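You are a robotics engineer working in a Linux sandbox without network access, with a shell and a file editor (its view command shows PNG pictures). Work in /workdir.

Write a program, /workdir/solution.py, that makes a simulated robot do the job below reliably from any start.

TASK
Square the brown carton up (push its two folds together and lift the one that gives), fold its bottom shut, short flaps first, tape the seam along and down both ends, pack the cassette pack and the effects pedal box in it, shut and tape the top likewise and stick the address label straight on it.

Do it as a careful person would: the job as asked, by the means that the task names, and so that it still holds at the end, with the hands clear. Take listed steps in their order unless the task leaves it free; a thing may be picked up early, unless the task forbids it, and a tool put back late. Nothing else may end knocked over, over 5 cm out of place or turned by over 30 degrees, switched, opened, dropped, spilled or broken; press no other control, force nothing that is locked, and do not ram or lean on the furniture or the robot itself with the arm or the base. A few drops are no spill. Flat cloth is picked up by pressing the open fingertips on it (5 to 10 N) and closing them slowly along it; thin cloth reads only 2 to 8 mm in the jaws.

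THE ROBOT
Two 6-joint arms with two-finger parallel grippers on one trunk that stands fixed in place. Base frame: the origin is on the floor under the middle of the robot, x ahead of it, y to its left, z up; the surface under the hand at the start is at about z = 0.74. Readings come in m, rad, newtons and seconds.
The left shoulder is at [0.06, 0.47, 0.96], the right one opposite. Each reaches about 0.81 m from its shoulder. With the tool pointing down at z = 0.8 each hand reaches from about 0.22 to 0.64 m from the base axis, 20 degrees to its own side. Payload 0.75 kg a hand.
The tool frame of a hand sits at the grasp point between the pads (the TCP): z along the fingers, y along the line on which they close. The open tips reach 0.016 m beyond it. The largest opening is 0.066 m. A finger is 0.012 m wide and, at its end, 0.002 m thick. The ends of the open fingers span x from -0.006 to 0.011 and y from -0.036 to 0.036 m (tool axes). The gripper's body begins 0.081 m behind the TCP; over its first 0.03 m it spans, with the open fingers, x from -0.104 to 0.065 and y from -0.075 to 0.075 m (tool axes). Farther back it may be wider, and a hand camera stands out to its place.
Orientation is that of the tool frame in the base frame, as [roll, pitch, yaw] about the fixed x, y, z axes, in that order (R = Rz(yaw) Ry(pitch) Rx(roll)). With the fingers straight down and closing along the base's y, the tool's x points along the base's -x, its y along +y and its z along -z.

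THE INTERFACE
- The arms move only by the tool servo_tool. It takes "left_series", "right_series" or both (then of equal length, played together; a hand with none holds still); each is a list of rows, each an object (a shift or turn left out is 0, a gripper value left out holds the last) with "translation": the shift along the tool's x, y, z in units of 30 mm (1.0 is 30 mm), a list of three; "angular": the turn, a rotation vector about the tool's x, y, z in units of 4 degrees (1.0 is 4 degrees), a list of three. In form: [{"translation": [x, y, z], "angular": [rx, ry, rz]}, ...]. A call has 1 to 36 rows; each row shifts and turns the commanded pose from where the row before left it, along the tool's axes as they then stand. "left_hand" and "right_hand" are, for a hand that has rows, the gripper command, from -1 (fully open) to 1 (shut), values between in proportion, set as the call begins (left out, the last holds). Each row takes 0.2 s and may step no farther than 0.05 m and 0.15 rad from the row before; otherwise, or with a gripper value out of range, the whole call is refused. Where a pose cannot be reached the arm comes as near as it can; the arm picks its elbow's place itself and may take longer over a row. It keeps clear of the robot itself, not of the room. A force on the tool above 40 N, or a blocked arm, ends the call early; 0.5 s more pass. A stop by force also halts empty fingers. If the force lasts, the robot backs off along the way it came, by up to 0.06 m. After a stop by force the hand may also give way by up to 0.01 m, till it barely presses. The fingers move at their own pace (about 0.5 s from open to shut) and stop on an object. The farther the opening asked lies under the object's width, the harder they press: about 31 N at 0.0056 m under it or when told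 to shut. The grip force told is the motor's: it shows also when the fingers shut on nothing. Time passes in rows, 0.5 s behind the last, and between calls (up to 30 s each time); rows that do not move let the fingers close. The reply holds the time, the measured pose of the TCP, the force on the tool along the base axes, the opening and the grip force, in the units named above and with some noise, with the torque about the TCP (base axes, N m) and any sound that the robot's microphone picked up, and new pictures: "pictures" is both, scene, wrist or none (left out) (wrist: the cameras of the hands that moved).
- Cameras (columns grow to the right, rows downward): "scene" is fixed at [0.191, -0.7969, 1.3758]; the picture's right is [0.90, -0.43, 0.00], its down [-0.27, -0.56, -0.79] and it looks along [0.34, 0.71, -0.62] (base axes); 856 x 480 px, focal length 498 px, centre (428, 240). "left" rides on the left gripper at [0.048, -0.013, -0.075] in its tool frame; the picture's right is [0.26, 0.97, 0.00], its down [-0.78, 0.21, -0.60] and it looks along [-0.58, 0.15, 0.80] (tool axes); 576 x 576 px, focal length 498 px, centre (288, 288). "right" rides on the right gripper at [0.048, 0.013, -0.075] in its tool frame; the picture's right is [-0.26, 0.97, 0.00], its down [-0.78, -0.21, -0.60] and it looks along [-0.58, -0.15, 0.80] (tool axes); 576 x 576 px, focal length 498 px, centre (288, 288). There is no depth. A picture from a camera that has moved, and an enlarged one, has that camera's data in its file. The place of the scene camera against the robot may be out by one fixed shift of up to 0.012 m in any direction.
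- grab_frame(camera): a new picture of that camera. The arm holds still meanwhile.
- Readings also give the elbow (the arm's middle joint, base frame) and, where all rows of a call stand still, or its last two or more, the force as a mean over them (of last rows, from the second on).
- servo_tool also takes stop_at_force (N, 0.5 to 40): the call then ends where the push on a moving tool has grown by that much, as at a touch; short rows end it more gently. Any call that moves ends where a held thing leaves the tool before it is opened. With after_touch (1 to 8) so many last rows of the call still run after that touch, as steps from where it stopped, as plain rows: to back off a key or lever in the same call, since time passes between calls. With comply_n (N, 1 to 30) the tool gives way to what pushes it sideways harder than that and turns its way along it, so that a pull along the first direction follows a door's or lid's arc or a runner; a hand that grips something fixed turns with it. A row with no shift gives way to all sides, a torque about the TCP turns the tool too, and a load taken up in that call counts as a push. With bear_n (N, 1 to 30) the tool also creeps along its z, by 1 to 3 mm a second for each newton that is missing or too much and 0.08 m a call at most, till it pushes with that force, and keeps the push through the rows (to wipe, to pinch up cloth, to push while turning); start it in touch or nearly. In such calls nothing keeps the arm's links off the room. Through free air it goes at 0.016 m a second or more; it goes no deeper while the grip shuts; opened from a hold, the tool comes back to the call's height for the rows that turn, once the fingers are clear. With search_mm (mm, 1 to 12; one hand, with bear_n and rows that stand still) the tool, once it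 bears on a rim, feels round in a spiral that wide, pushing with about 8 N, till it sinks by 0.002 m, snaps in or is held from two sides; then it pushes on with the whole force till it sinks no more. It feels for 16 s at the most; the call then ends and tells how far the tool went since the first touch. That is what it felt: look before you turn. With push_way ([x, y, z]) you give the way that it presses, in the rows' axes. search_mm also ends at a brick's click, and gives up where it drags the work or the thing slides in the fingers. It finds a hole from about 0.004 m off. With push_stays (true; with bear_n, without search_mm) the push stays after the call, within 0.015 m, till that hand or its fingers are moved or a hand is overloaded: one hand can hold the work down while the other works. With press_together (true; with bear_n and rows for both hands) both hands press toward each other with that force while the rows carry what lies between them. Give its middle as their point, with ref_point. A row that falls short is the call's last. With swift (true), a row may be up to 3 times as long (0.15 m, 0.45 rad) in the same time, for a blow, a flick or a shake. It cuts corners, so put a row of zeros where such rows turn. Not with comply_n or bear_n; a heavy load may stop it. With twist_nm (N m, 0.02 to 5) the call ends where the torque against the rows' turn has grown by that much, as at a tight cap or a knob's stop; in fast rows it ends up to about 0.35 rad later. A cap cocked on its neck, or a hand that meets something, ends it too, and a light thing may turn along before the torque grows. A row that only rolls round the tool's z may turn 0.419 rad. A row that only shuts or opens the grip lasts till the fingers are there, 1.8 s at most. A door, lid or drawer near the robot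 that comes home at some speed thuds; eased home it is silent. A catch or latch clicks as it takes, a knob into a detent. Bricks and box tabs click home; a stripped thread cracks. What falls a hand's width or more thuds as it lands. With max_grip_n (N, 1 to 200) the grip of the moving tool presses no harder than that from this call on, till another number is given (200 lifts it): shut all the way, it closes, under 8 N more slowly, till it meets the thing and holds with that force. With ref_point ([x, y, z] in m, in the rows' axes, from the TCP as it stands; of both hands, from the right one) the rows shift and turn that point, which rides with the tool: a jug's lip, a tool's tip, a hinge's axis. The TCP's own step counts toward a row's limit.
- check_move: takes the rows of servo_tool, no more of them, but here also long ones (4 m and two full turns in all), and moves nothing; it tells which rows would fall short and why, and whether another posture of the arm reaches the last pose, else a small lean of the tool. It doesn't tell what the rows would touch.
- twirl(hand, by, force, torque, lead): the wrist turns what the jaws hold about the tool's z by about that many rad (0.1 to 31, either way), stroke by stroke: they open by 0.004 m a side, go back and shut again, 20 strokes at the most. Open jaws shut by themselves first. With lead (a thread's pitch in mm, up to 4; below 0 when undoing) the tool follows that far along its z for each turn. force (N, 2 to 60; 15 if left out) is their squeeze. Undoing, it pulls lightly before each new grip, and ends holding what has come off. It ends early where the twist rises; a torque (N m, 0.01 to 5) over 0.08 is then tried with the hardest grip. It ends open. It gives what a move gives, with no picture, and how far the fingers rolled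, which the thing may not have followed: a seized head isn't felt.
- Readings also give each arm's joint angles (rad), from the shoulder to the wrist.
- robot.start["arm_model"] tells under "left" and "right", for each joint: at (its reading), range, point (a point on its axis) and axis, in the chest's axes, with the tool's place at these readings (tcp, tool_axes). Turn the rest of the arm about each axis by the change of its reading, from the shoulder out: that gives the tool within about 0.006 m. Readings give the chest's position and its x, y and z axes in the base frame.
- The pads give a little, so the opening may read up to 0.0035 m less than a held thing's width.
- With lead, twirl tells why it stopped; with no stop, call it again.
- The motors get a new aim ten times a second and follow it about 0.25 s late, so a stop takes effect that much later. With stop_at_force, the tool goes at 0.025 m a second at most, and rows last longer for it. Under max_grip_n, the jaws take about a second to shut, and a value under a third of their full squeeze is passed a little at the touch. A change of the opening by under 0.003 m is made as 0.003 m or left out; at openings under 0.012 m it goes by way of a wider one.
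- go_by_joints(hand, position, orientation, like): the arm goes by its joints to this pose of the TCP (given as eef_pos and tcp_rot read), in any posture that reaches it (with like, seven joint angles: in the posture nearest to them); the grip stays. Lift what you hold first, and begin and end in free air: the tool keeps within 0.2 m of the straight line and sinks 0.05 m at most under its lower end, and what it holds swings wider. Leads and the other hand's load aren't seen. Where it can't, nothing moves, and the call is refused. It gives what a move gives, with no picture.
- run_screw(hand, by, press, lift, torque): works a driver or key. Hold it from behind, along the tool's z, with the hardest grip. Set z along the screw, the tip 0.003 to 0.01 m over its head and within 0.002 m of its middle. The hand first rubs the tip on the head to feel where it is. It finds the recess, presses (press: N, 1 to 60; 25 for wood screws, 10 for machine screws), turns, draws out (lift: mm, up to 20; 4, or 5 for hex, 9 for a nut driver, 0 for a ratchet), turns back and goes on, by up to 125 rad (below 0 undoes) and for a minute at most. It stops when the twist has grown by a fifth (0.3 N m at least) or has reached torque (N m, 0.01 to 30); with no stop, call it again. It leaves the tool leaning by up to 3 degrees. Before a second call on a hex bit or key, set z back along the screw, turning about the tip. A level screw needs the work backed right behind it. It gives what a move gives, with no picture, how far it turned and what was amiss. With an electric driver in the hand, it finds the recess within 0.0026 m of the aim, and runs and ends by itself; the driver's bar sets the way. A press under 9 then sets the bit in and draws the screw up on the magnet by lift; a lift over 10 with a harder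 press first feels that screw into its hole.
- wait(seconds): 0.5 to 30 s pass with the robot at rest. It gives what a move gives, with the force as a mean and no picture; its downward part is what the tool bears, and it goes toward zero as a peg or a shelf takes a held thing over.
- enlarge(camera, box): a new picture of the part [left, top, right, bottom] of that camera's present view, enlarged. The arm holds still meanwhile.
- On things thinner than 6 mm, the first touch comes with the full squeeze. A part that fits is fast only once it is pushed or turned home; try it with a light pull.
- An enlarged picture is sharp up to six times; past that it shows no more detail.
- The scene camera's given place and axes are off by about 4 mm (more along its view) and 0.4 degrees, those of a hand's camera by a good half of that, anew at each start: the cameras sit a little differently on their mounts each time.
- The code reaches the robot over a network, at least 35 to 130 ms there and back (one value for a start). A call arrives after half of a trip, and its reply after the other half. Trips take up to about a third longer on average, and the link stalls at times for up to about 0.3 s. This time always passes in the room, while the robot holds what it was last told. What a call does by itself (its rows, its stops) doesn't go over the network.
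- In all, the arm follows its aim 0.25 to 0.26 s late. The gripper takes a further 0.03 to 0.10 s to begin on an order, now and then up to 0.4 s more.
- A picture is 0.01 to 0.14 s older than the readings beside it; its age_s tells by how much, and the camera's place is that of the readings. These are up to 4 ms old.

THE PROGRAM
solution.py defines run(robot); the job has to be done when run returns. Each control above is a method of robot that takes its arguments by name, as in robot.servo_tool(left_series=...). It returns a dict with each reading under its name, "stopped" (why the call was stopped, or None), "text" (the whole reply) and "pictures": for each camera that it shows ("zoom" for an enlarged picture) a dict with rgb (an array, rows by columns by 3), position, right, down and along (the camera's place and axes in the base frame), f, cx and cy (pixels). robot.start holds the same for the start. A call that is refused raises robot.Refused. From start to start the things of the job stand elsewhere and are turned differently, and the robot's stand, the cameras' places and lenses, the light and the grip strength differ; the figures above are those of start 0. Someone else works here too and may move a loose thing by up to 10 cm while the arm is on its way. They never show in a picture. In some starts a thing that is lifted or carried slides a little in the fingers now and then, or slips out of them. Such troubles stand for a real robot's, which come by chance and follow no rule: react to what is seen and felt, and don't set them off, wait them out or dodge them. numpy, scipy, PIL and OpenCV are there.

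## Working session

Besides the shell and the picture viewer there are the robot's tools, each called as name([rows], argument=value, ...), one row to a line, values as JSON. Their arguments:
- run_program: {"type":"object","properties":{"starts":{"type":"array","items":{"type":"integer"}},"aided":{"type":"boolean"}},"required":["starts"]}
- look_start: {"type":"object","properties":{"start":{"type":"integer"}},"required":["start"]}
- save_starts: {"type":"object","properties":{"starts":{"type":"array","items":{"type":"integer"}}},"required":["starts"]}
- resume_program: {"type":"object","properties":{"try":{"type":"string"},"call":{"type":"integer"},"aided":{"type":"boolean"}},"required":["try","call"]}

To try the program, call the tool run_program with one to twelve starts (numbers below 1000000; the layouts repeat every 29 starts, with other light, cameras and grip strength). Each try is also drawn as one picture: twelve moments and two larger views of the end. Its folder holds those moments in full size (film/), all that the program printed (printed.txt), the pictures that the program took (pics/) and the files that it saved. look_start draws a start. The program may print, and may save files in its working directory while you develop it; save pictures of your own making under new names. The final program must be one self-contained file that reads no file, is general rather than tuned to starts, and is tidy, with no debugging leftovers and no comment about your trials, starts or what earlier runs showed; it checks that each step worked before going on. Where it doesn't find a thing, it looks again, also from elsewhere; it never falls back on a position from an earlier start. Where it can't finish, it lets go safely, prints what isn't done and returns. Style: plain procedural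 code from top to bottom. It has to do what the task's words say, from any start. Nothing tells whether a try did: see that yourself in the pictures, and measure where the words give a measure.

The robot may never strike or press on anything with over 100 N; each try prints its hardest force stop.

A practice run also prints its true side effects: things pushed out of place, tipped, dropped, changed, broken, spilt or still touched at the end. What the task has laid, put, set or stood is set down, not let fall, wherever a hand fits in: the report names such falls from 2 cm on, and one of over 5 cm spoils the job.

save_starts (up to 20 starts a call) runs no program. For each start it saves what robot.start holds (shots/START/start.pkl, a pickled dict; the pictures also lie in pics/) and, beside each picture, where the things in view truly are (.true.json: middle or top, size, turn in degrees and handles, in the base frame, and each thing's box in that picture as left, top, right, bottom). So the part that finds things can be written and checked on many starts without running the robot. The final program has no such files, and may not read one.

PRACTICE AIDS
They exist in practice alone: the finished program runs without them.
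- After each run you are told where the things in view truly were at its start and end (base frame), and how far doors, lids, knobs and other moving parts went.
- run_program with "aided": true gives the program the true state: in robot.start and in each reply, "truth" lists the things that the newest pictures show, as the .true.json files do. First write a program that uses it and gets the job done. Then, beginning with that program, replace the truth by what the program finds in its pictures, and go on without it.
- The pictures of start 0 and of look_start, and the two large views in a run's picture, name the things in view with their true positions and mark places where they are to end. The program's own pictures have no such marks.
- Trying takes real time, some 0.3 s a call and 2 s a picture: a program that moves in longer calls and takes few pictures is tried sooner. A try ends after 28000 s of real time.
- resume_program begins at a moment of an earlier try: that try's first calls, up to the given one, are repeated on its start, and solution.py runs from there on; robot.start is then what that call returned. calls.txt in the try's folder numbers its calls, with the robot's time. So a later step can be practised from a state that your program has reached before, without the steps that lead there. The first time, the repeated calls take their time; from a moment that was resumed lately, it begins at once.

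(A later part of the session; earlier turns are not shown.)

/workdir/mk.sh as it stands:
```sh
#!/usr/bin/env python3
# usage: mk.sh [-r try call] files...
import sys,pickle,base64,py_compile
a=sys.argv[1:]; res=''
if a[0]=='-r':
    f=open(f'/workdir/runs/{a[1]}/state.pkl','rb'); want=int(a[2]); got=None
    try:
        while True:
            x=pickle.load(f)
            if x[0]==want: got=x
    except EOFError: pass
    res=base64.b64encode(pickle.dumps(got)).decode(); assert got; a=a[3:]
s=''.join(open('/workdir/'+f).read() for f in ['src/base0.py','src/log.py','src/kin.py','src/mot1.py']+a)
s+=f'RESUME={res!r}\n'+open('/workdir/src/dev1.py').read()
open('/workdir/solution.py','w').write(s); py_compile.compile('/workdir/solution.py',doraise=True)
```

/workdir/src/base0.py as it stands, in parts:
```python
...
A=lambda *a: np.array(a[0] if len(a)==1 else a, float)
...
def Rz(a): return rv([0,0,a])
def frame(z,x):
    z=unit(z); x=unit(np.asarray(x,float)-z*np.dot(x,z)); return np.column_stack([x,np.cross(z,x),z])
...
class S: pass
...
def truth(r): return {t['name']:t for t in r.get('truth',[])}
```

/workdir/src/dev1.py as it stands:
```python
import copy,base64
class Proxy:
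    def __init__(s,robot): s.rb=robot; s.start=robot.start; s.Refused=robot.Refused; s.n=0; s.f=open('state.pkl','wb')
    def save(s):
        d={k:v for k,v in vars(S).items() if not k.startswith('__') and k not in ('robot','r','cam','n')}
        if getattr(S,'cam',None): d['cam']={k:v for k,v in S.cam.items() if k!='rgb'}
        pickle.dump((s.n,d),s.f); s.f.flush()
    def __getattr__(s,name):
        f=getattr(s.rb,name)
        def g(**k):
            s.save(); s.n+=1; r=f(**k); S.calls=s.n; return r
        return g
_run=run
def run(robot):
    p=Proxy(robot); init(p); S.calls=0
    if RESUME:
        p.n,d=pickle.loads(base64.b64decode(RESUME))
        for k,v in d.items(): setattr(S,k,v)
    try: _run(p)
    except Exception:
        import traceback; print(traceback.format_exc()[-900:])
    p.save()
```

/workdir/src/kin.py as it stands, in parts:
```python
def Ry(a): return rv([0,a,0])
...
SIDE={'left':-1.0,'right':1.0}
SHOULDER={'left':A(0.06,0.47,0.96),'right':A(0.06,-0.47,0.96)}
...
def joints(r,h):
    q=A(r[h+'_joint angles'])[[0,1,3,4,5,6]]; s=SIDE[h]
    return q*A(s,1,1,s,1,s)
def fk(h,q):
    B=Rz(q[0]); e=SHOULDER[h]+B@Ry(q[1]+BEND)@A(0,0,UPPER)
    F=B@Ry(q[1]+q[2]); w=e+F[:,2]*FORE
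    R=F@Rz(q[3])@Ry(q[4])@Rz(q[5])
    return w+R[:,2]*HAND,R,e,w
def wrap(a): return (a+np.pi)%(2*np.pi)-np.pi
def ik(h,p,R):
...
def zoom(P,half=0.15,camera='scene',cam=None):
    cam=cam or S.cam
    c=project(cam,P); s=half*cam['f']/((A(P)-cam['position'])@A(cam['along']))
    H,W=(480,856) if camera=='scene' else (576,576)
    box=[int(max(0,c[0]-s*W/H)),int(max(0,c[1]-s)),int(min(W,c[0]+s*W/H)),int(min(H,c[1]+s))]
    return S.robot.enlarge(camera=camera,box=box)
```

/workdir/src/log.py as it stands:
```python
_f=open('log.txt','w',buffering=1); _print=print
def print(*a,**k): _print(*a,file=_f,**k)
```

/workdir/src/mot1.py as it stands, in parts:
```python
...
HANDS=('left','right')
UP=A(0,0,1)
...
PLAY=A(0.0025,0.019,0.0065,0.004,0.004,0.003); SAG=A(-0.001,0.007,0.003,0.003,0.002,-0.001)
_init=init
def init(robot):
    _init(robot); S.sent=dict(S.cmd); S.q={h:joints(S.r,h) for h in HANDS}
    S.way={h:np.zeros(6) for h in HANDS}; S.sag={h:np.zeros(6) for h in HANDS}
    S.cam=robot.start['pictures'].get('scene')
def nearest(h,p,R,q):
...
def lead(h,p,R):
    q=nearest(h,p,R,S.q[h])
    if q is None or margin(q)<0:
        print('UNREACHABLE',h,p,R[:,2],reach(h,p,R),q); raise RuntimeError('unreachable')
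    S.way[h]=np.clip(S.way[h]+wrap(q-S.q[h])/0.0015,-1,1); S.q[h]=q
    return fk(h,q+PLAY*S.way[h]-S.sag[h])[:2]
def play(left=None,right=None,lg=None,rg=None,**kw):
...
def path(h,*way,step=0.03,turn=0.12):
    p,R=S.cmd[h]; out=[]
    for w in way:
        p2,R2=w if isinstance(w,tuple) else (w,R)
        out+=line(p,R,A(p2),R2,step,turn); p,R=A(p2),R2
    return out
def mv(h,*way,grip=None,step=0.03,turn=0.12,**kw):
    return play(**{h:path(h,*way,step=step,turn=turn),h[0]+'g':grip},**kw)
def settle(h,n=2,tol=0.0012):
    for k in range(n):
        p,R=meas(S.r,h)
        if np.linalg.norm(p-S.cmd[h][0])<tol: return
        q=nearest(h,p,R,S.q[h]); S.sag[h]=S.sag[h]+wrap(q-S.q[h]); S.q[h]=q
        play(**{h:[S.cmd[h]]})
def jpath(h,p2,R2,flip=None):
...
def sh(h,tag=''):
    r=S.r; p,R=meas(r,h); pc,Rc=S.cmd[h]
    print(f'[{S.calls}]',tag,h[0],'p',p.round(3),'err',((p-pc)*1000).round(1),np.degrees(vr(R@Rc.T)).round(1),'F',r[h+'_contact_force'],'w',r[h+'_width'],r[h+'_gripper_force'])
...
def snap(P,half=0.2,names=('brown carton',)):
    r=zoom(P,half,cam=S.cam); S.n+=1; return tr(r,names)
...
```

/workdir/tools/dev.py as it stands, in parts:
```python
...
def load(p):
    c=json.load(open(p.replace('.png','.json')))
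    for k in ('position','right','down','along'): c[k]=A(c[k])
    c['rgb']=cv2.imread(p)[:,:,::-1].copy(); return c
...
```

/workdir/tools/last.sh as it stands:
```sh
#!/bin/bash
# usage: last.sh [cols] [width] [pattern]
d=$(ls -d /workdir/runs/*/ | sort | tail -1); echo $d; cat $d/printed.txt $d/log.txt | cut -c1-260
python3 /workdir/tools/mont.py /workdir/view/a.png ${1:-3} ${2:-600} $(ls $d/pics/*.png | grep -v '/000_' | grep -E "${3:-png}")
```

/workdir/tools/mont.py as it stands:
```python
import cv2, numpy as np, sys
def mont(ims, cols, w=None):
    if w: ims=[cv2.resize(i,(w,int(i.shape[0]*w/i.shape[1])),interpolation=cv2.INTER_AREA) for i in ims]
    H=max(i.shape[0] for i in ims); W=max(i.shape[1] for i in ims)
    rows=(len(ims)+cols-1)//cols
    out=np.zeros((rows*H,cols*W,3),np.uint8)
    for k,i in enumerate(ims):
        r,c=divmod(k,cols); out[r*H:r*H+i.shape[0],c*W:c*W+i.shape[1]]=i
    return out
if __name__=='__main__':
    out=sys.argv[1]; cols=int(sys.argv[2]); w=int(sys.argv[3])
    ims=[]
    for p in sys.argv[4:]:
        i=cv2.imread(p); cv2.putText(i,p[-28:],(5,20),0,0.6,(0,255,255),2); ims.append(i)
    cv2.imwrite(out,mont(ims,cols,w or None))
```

```bash
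cd /workdir && tools/last.sh 4 400 | cut -c1-200
```

```text
/workdir/runs/026_start9/
[60]  r p [ 0.407 -0.058  0.88 ] err [ 0.4  4.7 10.7] [ 1.2 -0.7 -0.2] F [-6.1, -3.6, 10.4] w 0.0 26.0
   T[61]: brown carton [0.507, -0.031, 0.742] yaw -91.0 tilt 0 | bb=36 bt=-1 bw=98 fb=0 ft=0 lb=1 lt=1 lw=82 rb=-2 rt=-0 rw=82 
   T[63]: brown carton [0.507, -0.031, 0.742] yaw -91.0 tilt 0 | bb=16 bt=-1 bw=100 fb=1 ft=0 lb=1 lt=1 lw=80 rb=-2 rt=-0 rw=80 
[64]  r p [ 0.426 -0.057  0.873] err [ 0.8  6.1 15.3] [ 1.4 -1.   0.3] F [-9.3, -5.1, 13.7] w 0.0 25.1
   T[65]: brown carton [0.543, -0.021, 0.745] yaw -91.0 tilt 4 | bb=32 bt=-1 bw=102 fb=4 ft=0 lb=1 lt=1 lw=78 rb=-4 rt=-0 rw=78 
   T[67]: brown carton [0.545, -0.021, 0.742] yaw -91.0 tilt 0 | bb=15 bt=-1 bw=106 fb=1 ft=0 lb=1 lt=1 lw=74 rb=-2 rt=-0 rw=74 
[68]  r p [ 0.425 -0.062  0.858] err [-0.3  0.7  0.3] [ 0.1 -0.   0. ] F [-3.9, -2.7, 1.7] w 0.0 25.9
   T[70]: brown carton [0.562, -0.019, 0.742] yaw -90.0 tilt 0 | bb=16 bt=-1 bw=106 fb=1 ft=0 lb=1 lt=1 lw=74 rb=-2 rt=-0 rw=74 
   T[72]: brown carton [0.563, -0.019, 0.742] yaw -90.0 tilt 0 | bb=16 bt=-1 bw=106 fb=1 ft=0 lb=1 lt=1 lw=74 rb=-2 rt=-0 rw=74 
[73]  r p [ 0.425 -0.062  0.857] err [-0.4  1.2 -0.4] [ 0.1 -0.1  0.3] F [-3.7, -3.1, 2.6] w 0.0 25.9
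   T[75]: brown carton [0.563, -0.018, 0.742] yaw -90.0 tilt 0 | bb=16 bt=-1 bw=106 fb=1 ft=0 lb=1 lt=1 lw=74 rb=-2 rt=-0 rw=74 
   T[77]: brown carton [0.563, -0.018, 0.742] yaw -90.0 tilt 0 | bb=16 bt=-1 bw=106 fb=1 ft=0 lb=1 lt=1 lw=74 rb=-2 rt=-0 rw=74 
```

```bash
cd /workdir && cat > exp/s2.py <<'EOF'
def run(robot):
    a=np.radians(-88); u=A(np.cos(a),np.sin(a),0); v=A(-u[1],u[0],0); c=A(0.492,-0.044,0.74)
    Rr=S.cmd['right'][1]; low=Rr[:,1]*np.sign(-Rr[2,1])*0.034+Rr[:,2]*0.016
    at=lambda a,r=0.125:c+u*0.105-v*0.02+r*(u*np.cos(np.radians(a))+UP*np.sin(np.radians(a)))-low
    def arc(a0,a1): play(right=[(at(a),Rr) for a in np.linspace(a0,a1,int(abs(a1-a0)/5)+1)])
    def ang():
        r=zoom(c+u*0.07,0.2); return truth(r)['brown carton back wall']['now']*-1+180
    def free():
        p=S.cmd['right'][0]; mv('right',p+u*0.1-UP*0.01,p+u*0.2-UP*0.01,step=0.012); return ang()
    a=free(); print('84 ->',a); robot.wait(seconds=20); print('later',ang())
    for top,w in ((94,5),(94,30),(110,1),(110,30)):
        mv('right',at(a-10)+u*0.06,at(a-10)); arc(a-10,top); robot.wait(seconds=w); b=ang(); a=free(); print(top,w,b,'->',a)
    robot.wait(seconds=30); print('later',ang())
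EOF
./mk.sh -r 022_start9 33 exp/s2.py
```

```text
(no output)
```

resume_program(try="022_start9", call=33, aided=true)

```text
start 9: the program ran to its end; ended at 203 s after 30 calls; force stops 0; side effects: post carton front bottom is still touched; picture: runs/027_start9/film.png
truly, at the start (base frame, m): brown carton middle [0.49, -0.055, 0.742], turned -90.0 degrees; cassette pack middle [0.548, 0.108, 0.775], turned 164.0 degrees; brown carton inside top [0.445, -0.055, 0.818], turned -90.0 degrees; effects pedal box middle [0.387, 0.18, 0.764], turned -94.0 degrees; address label middle [0.62, 0.24, 0.815], turned -90.0 degrees; brown carton back bottom flap middle [0.401, -0.205, 0.751], turned to 0.0 degrees (shut 90.0, open 0.0); brown carton front bottom flap middle [0.401, -0.055, 0.742], turned to 0.0 degrees (shut 90.0, open 0.0); brown carton back wall middle [0.49, -0.205, 0.751], turned to 178.0 degrees (shut 90.0, open 0.0); brown carton left bottom flap middle [0.405, -0.025, 0.748], turned to 0.0 degrees (shut 90.0, open 0.0); brown carton left wall middle [0.49, -0.025, 0.748], turned to 2.0 degrees (shut 90.0, open 0.0); brown carton back top flap middle [0.579, -0.205, 0.751], turned to 0.0 degrees (shut 90.0, open 0.0); brown carton front top flap middle [0.579, -0.055, 0.742], turned to 0.0 degrees (shut 90.0, open 0.0); brown carton left top flap middle [0.575, -0.025, 0.748], turned to 0.0 degrees (shut 90.0, open 0.0); label feeder middle [0.646, 0.24, 0.777], turned -90.0 degrees; red tape gun middle [0.529, -0.486, 0.769], turned 10.0 degrees
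truly, at the end (base frame, m): brown carton middle [0.492, -0.043, 0.742], turned -88.0 degrees; cassette pack middle [0.55, 0.121, 0.775], turned 175.0 degrees; effects pedal box middle [0.387, 0.18, 0.764], turned -94.0 degrees; address label middle [0.62, 0.24, 0.815], turned -90.0 degrees; brown carton front bottom flap middle [0.404, -0.047, 0.742], turned to -0.0 degrees (shut 90.0, open 0.0); brown carton left bottom flap middle [0.405, 0.022, 0.809], turned to 0.3 degrees (shut 90.0, open 0.0); brown carton back bottom flap middle [0.407, -0.122, 0.874], turned to 1.5 degrees (shut 90.0, open 0.0); brown carton right bottom flap middle [0.414, -0.191, 0.807], turned to -0.0 degrees (shut 90.0, open 0.0); brown carton right wall middle [0.499, -0.188, 0.808], turned to 59.7 degrees (shut 90.0, open 0.0); brown carton left wall middle [0.49, 0.026, 0.809], turned to 59.7 degrees (shut 90.0, open 0.0); brown carton right top flap middle [0.583, -0.184, 0.807], turned to -0.0 degrees (shut 90.0, open 0.0); brown carton back wall middle [0.496, -0.119, 0.875], turned to 120.3 degrees (shut 90.0, open 0.0); brown carton back top flap middle [0.584, -0.115, 0.875], turned to 0.0 degrees (shut 90.0, open 0.0); red tape gun middle [0.529, -0.486, 0.769], turned 10.0 degrees; brown carton front top flap middle [0.581, -0.039, 0.742], turned to 0.0 degrees (shut 90.0, open 0.0); brown carton left top flap middle [0.574, 0.028, 0.809], turned to 1.3 degrees (shut 90.0, open 0.0)
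truly, parts that move: brown carton back bottom flap turns from 90 (shut) to 0 (open) degrees: 0 at the start, 0 to 1.6 on the way, 1.5 at the end; brown carton front bottom flap turns from 90 (shut) to 0 (open) degrees: 0 at the start, -0.1 to 1.1 on the way, -0 at the end; brown carton back wall turns from 90 (shut) to 0 (open) degrees: 178 at the start, 71 to 178 on the way, 120.3 at the end; brown carton left bottom flap turns from 90 (shut) to 0 (open) degrees: 0 at the start, 0 to 0.3 on the way, 0.3 at the end; brown carton left wall turns from 90 (shut) to 0 (open) degrees: 2 at the start, 2 to 109 on the way, 59.7 at the end; brown carton back top flap turns from 90 (shut) to 0 (open) degrees: 0 at the start, 0 to 0 on the way, 0 at the end; brown carton front top flap turns from 90 (shut) to 0 (open) degrees: 0 at the start, 0 to 0 on the way, 0 at the end; brown carton left top flap turns from 90 (shut) to 0 (open) degrees: 0 at the start, 0 to 2.9 on the way, 1.3 at the end
```

```bash
cd /workdir && tools/last.sh 4 400 | cut -c1-200
```

```text
/workdir/runs/027_start9/
84 -> 27.900000000000006
later 27.900000000000006
94 5 92.5 -> 42.400000000000006
94 30 92.7 -> 44.400000000000006
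110 1 108.4 -> 53.5
110 30 109.0 -> 59.7
later 59.7
```

```bash
cd /workdir && cat >> src/kin.py <<'EOF'
def jac(h,q):
    p,R,e,w=fk(h,q); B=Rz(q[0]); F=B@Ry(q[1]+q[2])
    ax=[A(0,0,1),B[:,1],B[:,1],F[:,2],(F@Rz(q[3]))[:,1],R[:,2]]; at=[SHOULDER[h],SHOULDER[h],e,w,w,w]
    return np.array([np.r_[np.cross(a,p-o),a] for a,o in zip(ax,at)]).T
EOF
python3 - <<'EOF'
exec(open('/workdir/tools/dev.py').read())
for run in ('020_start9','020_start33'):
    D=pickle.load(open(f'runs/{run}/id.pkl','rb'))
    for k,h in enumerate(('left','right')):
        X=np.array([hs[k][0]-hs[k][1] for t,hs in D]); Y=np.array([jac(h,hs[k][1]).T@np.r_[hs[k][2],hs[k][3]] for t,hs in D])
        print(run,h,[ (np.polyfit(X[:,j],-Y[:,j],1)[0].round(1), np.corrcoef(X[:,j],-Y[:,j])[0,1].round(2), np.ptp(Y[:,j]).round(2)) for j in range(6)])
EOF
grep -h -E '^\[[0-9]+\] .*err' runs/022_start9/log.txt runs/024_start9/log.txt | head -0
```

```text
020_start9 left [(np.float64(7.5), np.float64(0.1), np.float64(1.25)), (np.float64(58.9), np.float64(0.91), np.float64(3.94)), (np.float64(122.5), np.float64(0.88), np.float64(3.77)), (np.float64(2.0), np.float64(0.22), np.float64(0.43)), (np.float64(65.5), np.float64(0.61), np.float64(2.32)), (np.float64(1.1), np.float64(0.33), np.float64(0.14))]
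020_start9 right [(np.float64(44.1), np.float64(0.49), np.float64(1.39)), (np.float64(47.4), np.float64(0.92), np.float64(2.52)), (np.float64(105.5), np.float64(0.9), np.float64(2.81)), (np.float64(-19.3), np.float64(-0.4), np.float64(1.01)), (np.float64(2.7), np.float64(0.08), np.float64(1.7)), (np.float64(2.1), np.float64(0.26), np.float64(0.15))]
020_start33 left [(np.float64(-7.8), np.float64(-0.1), np.float64(1.48)), (np.float64(61.5), np.float64(0.93), np.float64(3.95)), (np.float64(111.1), np.float64(0.82), np.float64(3.21)), (np.float64(1.0), np.float64(0.1), np.float64(0.57)), (np.float64(42.3), np.float64(0.62), np.float64(1.59)), (np.float64(0.3), np.float64(0.1), np.float64(0.13))]
020_start33 right [(np.float64(43.6), np.float64(0.45), np.float64(1.32)), (np.float64(54.6), np.float64(0.94), np.float64(2.58)), (np.float64(111.7), np.float64(0.84), np.float64(2.72)), (np.float64(-10.8), np.float64(-0.16), np.float64(1.02)), (np.float64(7.3), np.float64(0.2), np.float64(1.54)), (np.float64(2.6), np.float64(0.48), np.float64(0.12))]
```

```bash
cd /workdir && python3 - <<'EOF'
s=open('src/dev1.py').read()
s=s.replace("        pickle.dump((s.n,d)","        d['rd']={k:v for k,v in S.r.items() if k not in ('pictures','text','truth','arm_model')}\n        pickle.dump((s.n,d)")
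open('src/dev1.py','w').write(s)
s=open('src/mot1.py').read()
s=s.replace("    return fk(h,q+PLAY*S.way[h]-S.sag[h])[:2]","    return fk(h,q+PLAY*S.way[h]-S.sag[h]+jac(h,q)[:3].T@S.push[h]/STIFF)[:2]")
s=s.replace("    S.cam=robot.start","    S.push={h:np.zeros(3) for h in HANDS}\n    S.cam=robot.start")
s=s.replace("_init=init","STIFF=A(43,60,110,12,37,10)\n_init=init")
s+='''
def both(f,ts,**kw): return play(**{h:[f(h,t) for t in ts] for h in HANDS},**kw)
def jboth(f,**kw): return play(**{h:jpath(h,*f(h)) for h in HANDS},**kw)
def mboth(f,step=0.02,**kw): return play(**{h:path(h,f(h),step=step) for h in HANDS},**kw)
def shb(tag=''):
    for h in HANDS: sh(h,tag)
'''
open('src/mot1.py','w').write(s)
EOF
cat > exp/c1.py <<'EOF'
def clamp(h,c,u,half,phi,tau=np.radians(35)):
    v=np.cross(UP,u); d=-SIDE[h]*u; e=UP*np.cos(phi)+v*np.sin(phi)
    R=frame(d*np.cos(tau)-e*np.sin(tau),-e)
    return c-d*half-R@A(-0.006,0,0.016),R
def run(robot):
    a=np.radians(-88); u=A(np.cos(a),np.sin(a),0); v=A(-u[1],u[0],0); c=A(0.492,-0.044,0.74)
    Rr=S.cmd['right'][1]; low=Rr[:,1]*np.sign(-Rr[2,1])*0.034+Rr[:,2]*0.016
    at=lambda a,r=0.125:c+u*0.105-v*0.02+r*(u*np.cos(np.radians(a))+UP*np.sin(np.radians(a)))-low
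    def arc(a0,a1): play(right=[(at(a),Rr) for a in np.linspace(a0,a1,int(abs(a1-a0)/5)+1)])
    mv('right',at(50)+u*0.06,at(50)); arc(50,139); robot.wait(seconds=15); snap(c); arc(139,95); mv('right',S.cmd['right'][0]+u*0.1); T=snap(c)
    mv('left',S.cmd['left'][0]+A(-0.03,0.02,0.02),S.cmd['left'][0]+A(-0.05,0.1,0.15),S.cmd['left'][0]+A(-0.05,0.25,0.25)); T=snap(c)
    c=A(T['brown carton']['centre']); c[2]=0.74+0.11; a=np.radians(T['brown carton']['yaw']); u=A(np.cos(a),np.sin(a),0)
    # carry it to the right
    jboth(lambda h:clamp(h,c+UP*0.1,u,0.14,0,0.8),lg=-1,rg=-1); mboth(lambda h:clamp(h,c,u,0.125,0,0.8)); settle('left'); settle('right')
    mboth(lambda h:clamp(h,c,u,0.107,0,0.8),step=0.005); shb()
    for h in HANDS: S.push[h]=-SIDE[h]*u*6
    mboth(lambda h:S.cmd[h]); shb(); snap(c)
    c2=A(0.45,-0.15,0.85); u2=A(0,-1,0)
    both(lambda h,t:clamp(h,c+(c2-c)*t+UP*0.02*np.sin(np.pi*t),u2,0.107,0,0.8),np.linspace(0,1,14)[1:]); shb(); 
    for h in HANDS: S.push[h]*=0
    mboth(lambda h:clamp(h,c2,u2,0.135,0,0.8),step=0.008); T=snap(c2)
    c=A(T['brown carton']['centre']); c[2]=0.74+0.077; a=np.radians(T['brown carton']['yaw']); u=A(np.cos(a),np.sin(a),0)
    q=np.pi/4
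    mboth(lambda h:clamp(h,c,u,0.13,-q)); settle('left'); settle('right'); mboth(lambda h:clamp(h,c,u,0.107,-q),step=0.005)
    for h in HANDS: S.push[h]=-SIDE[h]*u*6
    mboth(lambda h:S.cmd[h]); shb(); snap(c)
    mboth(lambda h:clamp(h,c+UP*0.085,u,0.107,-q),step=0.01); shb(); snap(c)
    both(lambda h,t:clamp(h,c+UP*0.085,u,0.107,t),np.linspace(-q,q,19)[1:]); shb(); snap(c)
    mboth(lambda h:clamp(h,c+UP*0.048,u,0.107,q),step=0.005); shb()
    for h in HANDS: S.push[h]*=0
    mboth(lambda h:clamp(h,c+UP*0.048,u,0.135,q),step=0.006); snap(c)
EOF
./mk.sh -r 027_start9 63 exp/c1.py
```

```text
(no output)
```

resume_program(try="027_start9", call=63, aided=true)

```text
start 9: the program ran to its end; ended at 252 s after 21 calls; force stops 0; side effects: post carton right bottom is still touched; picture: runs/028_start9/film.png
truly, at the start (base frame, m): brown carton middle [0.49, -0.055, 0.742], turned -90.0 degrees; cassette pack middle [0.548, 0.108, 0.775], turned 164.0 degrees; brown carton inside top [0.445, -0.055, 0.818], turned -90.0 degrees; effects pedal box middle [0.387, 0.18, 0.764], turned -94.0 degrees; address label middle [0.62, 0.24, 0.815], turned -90.0 degrees; brown carton back bottom flap middle [0.401, -0.205, 0.751], turned to 0.0 degrees (shut 90.0, open 0.0); brown carton front bottom flap middle [0.401, -0.055, 0.742], turned to 0.0 degrees (shut 90.0, open 0.0); brown carton back wall middle [0.49, -0.205, 0.751], turned to 178.0 degrees (shut 90.0, open 0.0); brown carton left bottom flap middle [0.405, -0.025, 0.748], turned to 0.0 degrees (shut 90.0, open 0.0); brown carton left wall middle [0.49, -0.025, 0.748], turned to 2.0 degrees (shut 90.0, open 0.0); brown carton back top flap middle [0.579, -0.205, 0.751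], turned to 0.0 degrees (shut 90.0, open 0.0); brown carton front top flap middle [0.579, -0.055, 0.742], turned to 0.0 degrees (shut 90.0, open 0.0); brown carton left top flap middle [0.575, -0.025, 0.748], turned to 0.0 degrees (shut 90.0, open 0.0); label feeder middle [0.646, 0.24, 0.777], turned -90.0 degrees; red tape gun middle [0.529, -0.486, 0.769], turned 10.0 degrees
truly, at the end (base frame, m): brown carton middle [0.492, -0.201, 0.742], turned -92.0 degrees; cassette pack middle [0.551, 0.159, 0.775], turned 172.0 degrees; effects pedal box middle [0.387, 0.18, 0.764], turned -94.0 degrees; address label middle [0.62, 0.24, 0.815], turned -90.0 degrees; brown carton right wall middle [0.488, -0.295, 0.818], turned to 99.2 degrees (shut 90.0, open 0.0); brown carton right bottom flap middle [0.403, -0.292, 0.818], turned to 0.3 degrees (shut 90.0, open 0.0); brown carton left bottom flap middle [0.411, -0.08, 0.818], turned to 0.9 degrees (shut 90.0, open 0.0); brown carton left wall middle [0.496, -0.082, 0.817], turned to 99.2 degrees (shut 90.0, open 0.0); brown carton right top flap middle [0.573, -0.298, 0.818], turned to -0.0 degrees (shut 90.0, open 0.0); brown carton back wall middle [0.492, -0.177, 0.893], turned to 80.8 degrees (shut 90.0, open 0.0); brown carton back bottom flap middle [0.404, -0.173, 0.893], turned to 1.5 degrees (shut 90.0, open 0.0); brown carton left top flap middle [0.58, -0.086, 0.818], turned to 1.2 degrees (shut 90.0, open 0.0); brown carton front bottom flap middle [0.403, -0.198, 0.742], turned to 0.2 degrees (shut 90.0, open 0.0); brown carton back top flap middle [0.581, -0.18, 0.894], turned to -1.0 degrees (shut 90.0, open 0.0); red tape gun middle [0.529, -0.486, 0.769], turned 10.0 degrees; label feeder middle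 [0.646, 0.24, 0.777], turned -90.0 degrees
truly, parts that move: brown carton back bottom flap turns from 90 (shut) to 0 (open) degrees: 0 at the start, 0 to 1.6 on the way, 1.5 at the end; brown carton front bottom flap turns from 90 (shut) to 0 (open) degrees: 0 at the start, -0.1 to 1.1 on the way, 0.2 at the end; brown carton back wall turns from 90 (shut) to 0 (open) degrees: 178 at the start, 45 to 178 on the way, 80.8 at the end; brown carton left bottom flap turns from 90 (shut) to 0 (open) degrees: 0 at the start, 0 to 0.9 on the way, 0.9 at the end; brown carton left wall turns from 90 (shut) to 0 (open) degrees: 2 at the start, 2 to 135 on the way, 99.2 at the end; brown carton back top flap turns from 90 (shut) to 0 (open) degrees: 0 at the start, -3.4 to 0 on the way, -1 at the end; brown carton front top flap turns from 90 (shut) to 0 (open) degrees: 0 at the start, 0 to 0.1 on the way, 0.1 at the end; brown carton left top flap turns from 90 (shut) to 0 (open) degrees: 0 at the start, 0 to 6.9 on the way, 1.2 at the end
```

```bash
cd /workdir && tools/last.sh 3 500 | cut -c1-200
```

```text
/workdir/runs/028_start9/
   T[67]: brown carton [0.497, -0.04, 0.743] yaw -88.0 tilt 1 | bb=2 bt=-3 bw=45 fb=0 ft=0 lb=0 lt=7 lw=135 rb=-0 rt=-0 rw=135 
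   T[70]: brown carton [0.497, -0.042, 0.742] yaw -89.0 tilt 0 | bb=2 bt=-1 bw=87 fb=-0 lb=0 lt=1 lw=93 rb=-0 rt=-0 rw=93 
   T[72]: brown carton [0.497, -0.042, 0.742] yaw -89.0 tilt 0 | bb=2 bt=-1 bw=87 fb=-0 lb=0 lt=1 lw=93 rb=-0 rt=-0 rw=93 
[79]  l p [0.494 0.082 0.856] err [-0.9  1.4 -1.8] [ 0.3  0.  -0.2] F [-6.6, 3.8, 1.2] w 0.066 0.0
[79]  r p [ 0.5   -0.165  0.857] err [ 1.4 -0.8  0. ] [-0.4 -0.2  0.2] F [-5.5, -2.5, 0.0] w 0.066 0.2
[80]  l p [0.475 0.054 0.861] err [-19.9 -26.2   3.9] [-2.   0.8 -1.5] F [-5.3, 4.5, 0.8] w 0.066 0.2
[80]  r p [ 0.485 -0.136  0.863] err [-14.2  28.9   5.5] [1.7 0.3 2. ] F [-5.8, -3.6, 0.8] w 0.066 0.1
   T[81]: brown carton [0.492, -0.066, 0.786] yaw -90.0 tilt 25 | bb=2 bt=-1 bw=45 fb=0 ft=0 lb=0 lt=1 lw=135 rb=-0 rt=-0 rw=135 
[82]  l p [ 0.426 -0.05   0.866] err [-23.8 -22.2   8.5] [-2.   1.  -1.6] F [-6.4, 9.4, 0.3] w 0.066 0.1
[82]  r p [ 0.444 -0.246  0.868] err [-6.  26.7 10.6] [2.8 0.3 1.8] F [5.6, -0.1, -1.2] w 0.066 0.0
   T[84]: brown carton [0.492, -0.201, 0.742] yaw -92.0 tilt 0 | bb=2 bt=-1 bw=81 fb=0 lb=1 lt=1 lw=99 rb=0 rt=-0 rw=99 
UNREACHABLE right [ 0.4742 -0.334   0.8307] [ 0.3378  0.7777 -0.5302] 0.25778075710567977 [-0.0555  0.4972  2.1136  1.5523  0.9196  3.1019]
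ll last):
  File "solution.py", line 261, in run
    try: _run(p)
         ~~~~^^^
  File "solution.py", line 233, in run
    mboth(lambda h:clamp(h,c,u,0.13,-q)); settle('left'); settle('right'); mboth(lambda h:clamp(h,c,u,0.107,-q),step=0.005)
    ~~~~~^^^^^^^^^^^^^^^^^^^^^^^^^^^^^^^
  File "solution.py", line 207, in mboth
    def mboth(f,step=0.02,**kw): return play(**{h:path(h,f(h),step=step) for h in HANDS},**kw)
                                        ~~~~^^^^^^^^^^^^^^^^^^^^^^^^^^^^^^^^^^^^^^^^^^^^^^^^^^
  File "solution.py", line 114, in play
    nxt={h:lead(h,*p[min(k,len(p)-1)]) for h,p in paths.items()}
           ~~~~^^^^^^^^^^^^^^^^^^^^^^^
  File "solution.py", line 106, in lead
    print('UNREACHABLE',h,p,R[:,2],reach(h,p,R),q); raise RuntimeError('unreachable')
                                                    ^^^^^^^^^^^^^^^^^^^^^^^^^^^^^^^^^
RuntimeError: unreachable
```

View /workdir/view/a.png

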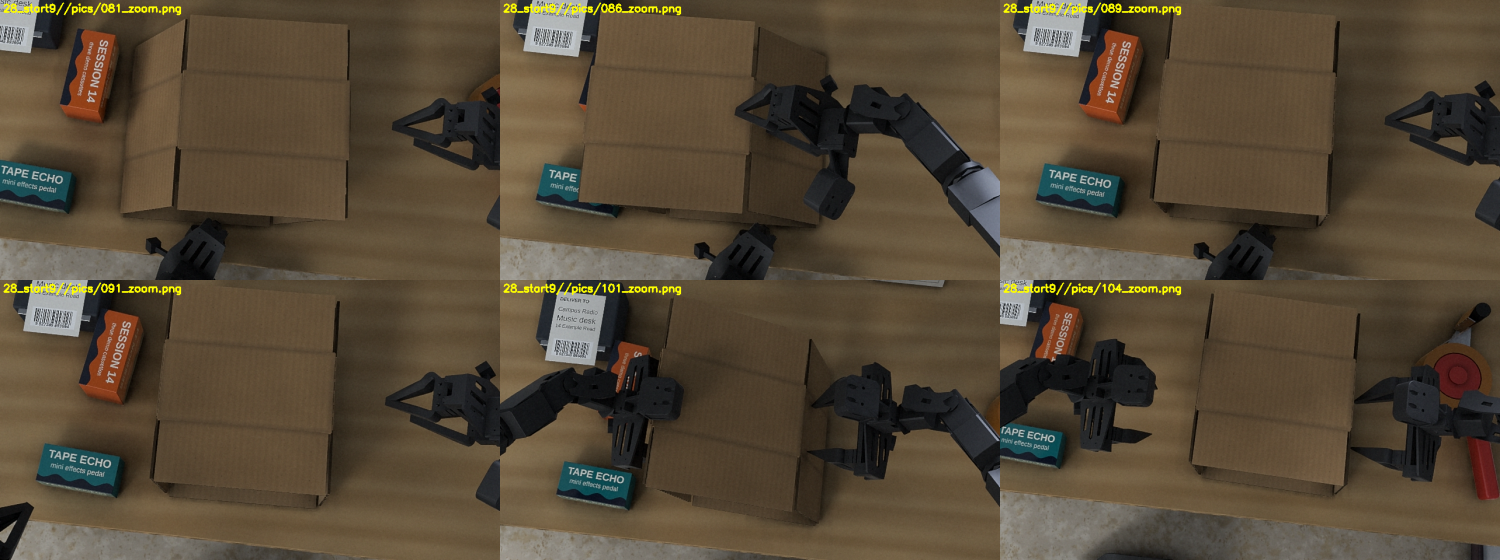

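View /workdir/runs/028_start9/pics/101_zoom.png

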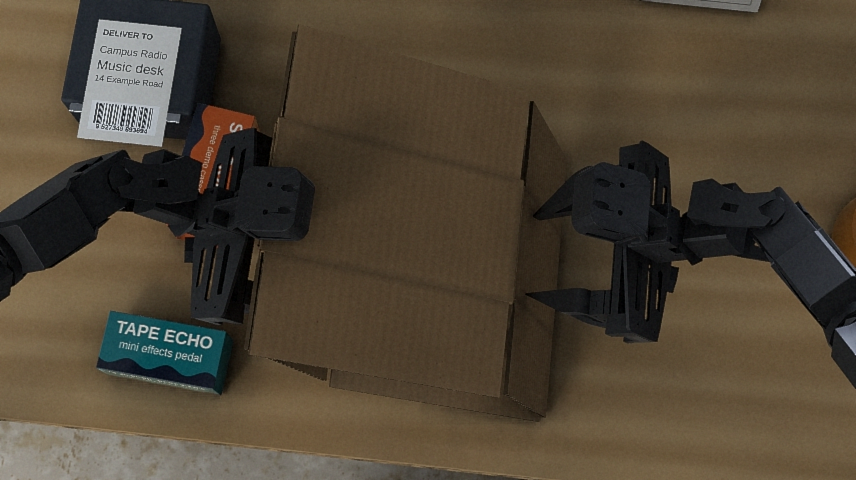

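```bash
cd /workdir && cat > tools/st.py <<'EOF'
exec(open('/workdir/tools/dev.py').read())
def states(run):
    f=open(f'/workdir/runs/{run}/state.pkl','rb'); out={}
    try:
        while True:
            n,d=pickle.load(f); out[n]=d
    except EOFError: pass
    return out
EOF
python3 - <<'EOF'
exec(open('/workdir/tools/st.py').read())
D=states('028_start9')
for n in (66,79,80,82):
    d=D[n]; r=d['rd']
    for h in ('left','right'):
        q=joints(r,h); qc=min(ik(h,*d['sent'][h]),key=lambda s:np.abs(wrap(s-q)).sum())
        print(n,h,'q',q.round(2),'dq',((qc-q)*1000).round(0),'tau',(-jac(h,q).T@np.r_[r[h+'_contact_force'],r[h+'_torque']]).round(2))
EOF
```

```text
66 left q [-1.21  0.93  1.37  1.28  0.51 -0.2 ] dq [ -2.   2.  14.  -0. -10. -17.] tau [-0.01  3.83  2.06 -0.46 -0.22 -0.02]
66 right q [0.57 0.69 1.44 1.09 0.8  3.  ] dq [ 11.  28. -19.   3.  -7.  -3.] tau [ 2.21  4.3  -2.75  1.05 -2.74 -0.23]
79 left q [-0.52  0.7   1.39 -0.93  0.84  1.61] dq [ -2.  11. -10.  -6.  -6.   2.] tau [ 0.94 -0.18 -1.92 -0.29 -1.38  0.05]
79 right q [ 0.36  0.62  1.54  0.94  0.93 -1.8 ] dq [ -1.  14. -17.  -8.  -1.  10.] tau [-0.64 -0.71 -1.96  0.42 -1.15 -0.03]
80 left q [-0.58  0.7   1.39 -0.98  0.83  1.61] dq [-10.   6. -16.  -9.   2.  -2.] tau [ 0.33 -0.32 -1.82 -0.48 -1.07  0.03]
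80 right q [ 0.42  0.62  1.53  0.99  0.93 -1.81] dq [  6.  11. -18.  -1.   6.  17.] tau [-0.34 -0.13 -1.72  0.59 -0.91  0.07]
82 left q [-0.79  0.8   1.2  -0.89  0.75  1.35] dq [ -8.   9. -15.  -5.  -7.   1.] tau [-0.07 -0.97 -2.91 -0.59 -1.69  0.05]
82 right q [ 0.2   0.42  1.9   1.04  0.98 -2.09] dq [ -2. -22.   1. -12.  -4.  11.] tau [ 1.17 -0.03  1.54 -0.25  0.96  0.05]
```

```bash
cd /workdir && sed -i 's/STIFF=A(43,60,110,12,37,10)/STIFF=A(200,150,150,45,50,10)/' src/mot1.py
cat > src/clamp0.py <<'EOF'
def clamp(h,c,u,half,phi,tau=np.radians(38)):
    v=np.cross(UP,u); d=-SIDE[h]*u; e=UP*np.cos(phi)+v*np.sin(phi)
    R=frame(d*np.cos(tau)-e*np.sin(tau),e)
    return c-d*half-R@A(0.008,0,0.016),R
def squeeze(u,F):
    for h in HANDS: S.push[h]=-SIDE[h]*u*F
    both(lambda h,t:S.cmd[h],range(2))
def cpose(T):
    a=np.radians(T['brown carton']['yaw']); return A(T['brown carton']['centre']),A(np.cos(a),np.sin(a),0)
EOF
cat > exp/c1.py <<'EOF'
def run(robot):
    S.push={h:np.zeros(3) for h in HANDS}
    c=A(0.497,-0.042,0.84); a=np.radians(-89); u=A(np.cos(a),np.sin(a),0); q=np.pi/4
    jboth(lambda h:clamp(h,c+UP*0.1,u,0.14,-q,0.8),lg=-1,rg=-1); mboth(lambda h:clamp(h,c,u,0.125,-q,0.8)); settle('left'); settle('right'); print(S.q)
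    mboth(lambda h:clamp(h,c,u,0.107,-q,0.8),step=0.005); shb()
    squeeze(u,4); shb(); snap(c)
    c2=A(0.44,-0.15,0.84); u2=A(0,-1,0)
    both(lambda h,t:clamp(h,c+(c2-c)*t+UP*0.02*np.sin(np.pi*t),u2,0.107,-q,0.8),np.linspace(0,1,14)[1:]); shb(); snap(c2)
    squeeze(u,0)
    mboth(lambda h:clamp(h,c2,u2,0.135,-q,0.8),step=0.008); T=snap(c2)
    c,u=cpose(T); c[2]=0.74+0.077
    mboth(lambda h:clamp(h,c,u,0.13,-q)); settle('left'); settle('right'); mboth(lambda h:clamp(h,c,u,0.107,-q),step=0.005)
    squeeze(u,4); shb()
    mboth(lambda h:clamp(h,c+UP*0.085,u,0.107,-q),step=0.01); shb(); snap(c)
    both(lambda h,t:clamp(h,c+UP*0.085,u,0.107,t),np.linspace(-q,q,19)[1:]); shb(); snap(c); print(S.q)
    mboth(lambda h:clamp(h,c+UP*0.048,u,0.107,q),step=0.005); shb()
    squeeze(u,0)
    mboth(lambda h:clamp(h,c+UP*0.048,u,0.135,q),step=0.006); snap(c)
EOF
./mk.sh -r 028_start9 72 src/clamp0.py exp/c1.py
```

```text
(no output)
```

resume_program(try="028_start9", call=72, aided=true)

```text
start 9: the program ran to its end; ended at 272 s after 29 calls; force stops 0; side effects: none; picture: runs/029_start9/film.png
truly, at the start (base frame, m): brown carton middle [0.49, -0.055, 0.742], turned -90.0 degrees; cassette pack middle [0.548, 0.108, 0.775], turned 164.0 degrees; brown carton inside top [0.445, -0.055, 0.818], turned -90.0 degrees; effects pedal box middle [0.387, 0.18, 0.764], turned -94.0 degrees; address label middle [0.62, 0.24, 0.815], turned -90.0 degrees; brown carton back bottom flap middle [0.401, -0.205, 0.751], turned to 0.0 degrees (shut 90.0, open 0.0); brown carton front bottom flap middle [0.401, -0.055, 0.742], turned to 0.0 degrees (shut 90.0, open 0.0); brown carton back wall middle [0.49, -0.205, 0.751], turned to 178.0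 degrees (shut 90.0, open 0.0); brown carton left bottom flap middle [0.405, -0.025, 0.748], turned to 0.0 degrees (shut 90.0, open 0.0); brown carton left wall middle [0.49, -0.025, 0.748], turned to 2.0 degrees (shut 90.0, open 0.0); brown carton back top flap middle [0.579, -0.205, 0.751], turned to 0.0 degrees (shut 90.0, open 0.0); brown carton front top flap middle [0.579, -0.055, 0.742], turned to 0.0 degrees (shut 90.0, open 0.0); brown carton left top flap middle [0.575, -0.025, 0.748], turned to 0.0 degrees (shut 90.0, open 0.0); label feeder middle [0.646, 0.24, 0.777], turned -90.0 degrees; red tape gun middle [0.529, -0.486, 0.769], turned 10.0 degrees
truly, at the end (base frame, m): brown carton middle [0.497, -0.042, 0.742], turned -89.0 degrees; cassette pack middle [0.551, 0.159, 0.775], turned 172.0 degrees; effects pedal box middle [0.387, 0.18, 0.764], turned -94.0 degrees; address label middle [0.62, 0.24, 0.815], turned -90.0 degrees; red tape gun middle [0.529, -0.486, 0.769], turned 10.0 degrees
truly, parts that move: brown carton back bottom flap turns from 90 (shut) to 0 (open) degrees: 0 at the start, 0 to 1.5 on the way, 1.5 at the end; brown carton front bottom flap turns from 90 (shut) to 0 (open) degrees: 0 at the start, 0 to 0.6 on the way, -0 at the end; brown carton back wall turns from 90 (shut) to 0 (open) degrees: 178 at the start, 45 to 178 on the way, 87.3 at the end; brown carton left bottom flap turns from 90 (shut) to 0 (open) degrees: 0 at the start, 0 to 0.3 on the way, 0.3 at the end; brown carton left wall turns from 90 (shut) to 0 (open) degrees: 2 at the start, 2 to 135 on the way, 92.7 at the end; brown carton back top flap turns from 90 (shut) to 0 (open) degrees: 0 at the start, -3.4 to 0 on the way, -1.3 at the end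; brown carton front top flap turns from 90 (shut) to 0 (open) degrees: 0 at the start, 0 to 0 on the way, 0 at the end; brown carton left top flap turns from 90 (shut) to 0 (open) degrees: 0 at the start, 0 to 6.9 on the way, 1.4 at the end
```

```bash
cd /workdir && tools/last.sh 3 500 | cut -c1-200
```

```text
/workdir/runs/029_start9/
   text: ['right hand out of reach, approached as far as the arm can: row 3 (row 3: joint 6 at its end (1 is at the shoulder); short by 0.007 m and 0.14 rad)']
   text: ['right hand out of reach, approached as far as the arm can: row 1 (row 1: joint 6 at its end (1 is at the shoulder); short by 0.014 m and 0.017 rad)']
   text: ['left hand out of reach, approached as far as the arm can: row 20 (row 20: joint 4 at its end (1 is at the shoulder); short by 0.014 m and 0.105 rad)']
   text: ['right hand out of reach, approached as far as the arm can: row 11 (row 11: joint 4 at its end (1 is at the shoulder); short by 0.021 m and 0.14 rad)']
   text: ['right hand out of reach, approached as far as the arm can: row 1 (row 1: joint 4 at its end (1 is at the shoulder); short by 0.013 m and 0.122 rad)']
{'left': array([-0.6193,  0.5754,  1.8891, -2.4665,  0.4265,  0.4907]), 'right': array([ 0.4074,  0.5065,  2.0373,  2.1891,  0.5874, -0.4012])}
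   text: ['left hand out of reach, approached as far as the arm can: row 2 (row 2: the arm is stretched; short by 0.005 m and 0.0 rad)']
[79]  l p [0.461 0.186 1.593] err [-29.9 104.3 748.7] [-58.8 -55.8  24.7] F [-3.8, 3.2, 2.6] w 0.066 0.1
[79]  r p [ 0.538 -0.324  1.115] err [  42.7 -158.3  270.7] [122.9  66.9 -40.5] F [5.2, 1.9, -0.8] w 0.066 0.0
[80]  l p [0.458 0.183 1.594] err [-33.2 101.4 750.3] [-58.9 -56.3  23.6] F [-1.0, 1.9, 1.3] w 0.066 0.1
[80]  r p [ 0.536 -0.325  1.113] err [  41.2 -158.7  268.7] [122.8  66.9 -40.8] F [5.5, 1.4, -1.3] w 0.066 0.1
   T[81]: brown carton [0.497, -0.042, 0.742] yaw -89.0 tilt 0 | bb=2 bt=-1 bw=87 rb=-0 rt=-0 rw=93 
   text: ['right hand out of reach, approached as far as the arm can: row 1 (row 1: joint 4 at its end (1 is at the shoulder); short by 0.013 m and 0.017 rad)']
[82]  l p [0.466 0.149 1.566] err [ 29.9 175.  722.3] [-56.6 -51.8  21.1] F [5.7, -5.1, -0.8] w 0.066 0.1
[82]  r p [ 0.534 -0.319  1.119] err [ 98.6 -44.7 274.4] [122.9  65.9 -38.5] F [-4.4, -1.4, 0.7] w 0.066 0.0
   T[83]: brown carton [0.497, -0.042, 0.742] yaw -89.0 tilt 0 | bb=2 bt=-1 bw=87 rb=-0 rt=-0 rw=93 
   T[86]: brown carton [0.497, -0.042, 0.742] yaw -89.0 tilt 0 | bb=2 bt=-1 bw=87 rb=-0 rt=-0 rw=93 
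   text: ['left hand out of reach, approached as far as the arm can: row 3 (row 3: the arm is stretched; short by 0.005 m and 0.0 rad)']
   text: ['left hand out of reach, approached as far as the arm can: row 12 (row 12: joint 6 at its end (1 is at the shoulder); short by 0.028 m and 0.14 rad)']
   text: ['left hand out of reach, approached as far as the arm can: row 1 (row 1: joint 6 at its end (1 is at the shoulder); short by 0.035 m and 0.122 rad)']
   text: ['right hand out of reach, approached as far as the arm can: row 4 (row 4: joint 6 at its end (1 is at the shoulder); short by 0.007 m and 0.052 rad)']
[93]  l p [0.135 0.314 1.605] err [-357.7  232.   785.6] [ -19.4 -120.4   70.8] F [0.9, -4.3, 6.4] w 0.066 0.0
[93]  r p [ 0.427 -0.546  1.154] err [ -69.5 -379.9  334.5] [  10.4   54.5 -103. ] F [-5.0, 1.5, -3.6] w 0.066 0.1
   text: ['left hand out of reach, approached as far as the arm can: row 5 (row 5: joint 4 at its end (1 is at the shoulder); short by 0.012 m and 0.052 rad)', 'right hand out of reach, approached as 
[94]  l p [0.106 0.351 1.626] err [-386.6  268.9  721. ] [ -30.6 -115.1   74.4] F [1.7, 0.8, -3.5] w 0.066 0.0
[94]  r p [ 0.445 -0.584  1.129] err [ -51.3 -417.3  224.9] [  22.6   60.7 -105.9] F [-0.2, 0.8, 2.7] w 0.066 0.0
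   T[95]: brown carton [0.497, -0.042, 0.742] yaw -89.0 tilt 0 | 
   text: ['right hand out of reach, approached as far as the arm can: row 1 (row 1: joint 6 at its end (1 is at the shoulder); short by 0.001 m and 0.105 rad)']
[96]  l p [0.105 0.364 1.625] err [-392.2  281.7  720.4] [-29.9 116.5 -81.8] F [-1.2, 0.5, -2.7] w 0.066 0.0
[96]  r p [ 0.445 -0.585  1.129] err [ -57.  -418.9  224.1] [-53.7  -4.  -85.9] F [0.2, 0.1, 2.2] w 0.066 0.0
   T[97]: brown carton [0.497, -0.042, 0.742] yaw -89.0 tilt 0 | 
{'left': array([-0.4131,  0.9788,  0.8847, -1.1186,  1.509 , -2.1787]), 'right': array([0.2711, 0.899 , 1.0424, 1.0617, 1.6216, 2.0325])}
[98]  l p [0.116 0.362 1.624] err [-381.5  278.9  756.5] [-34.9 121.2 -79.4] F [1.8, -2.6, 4.4] w 0.066 0.1
[98]  r p [ 0.467 -0.601  1.112] err [ -34.7 -434.2  244.4] [-49.4  -5.7 -78.6] F [-4.8, 2.0, -2.9] w 0.066 0.0
   T[101]: brown carton [0.497, -0.042, 0.742] yaw -89.0 tilt 0 | 
```

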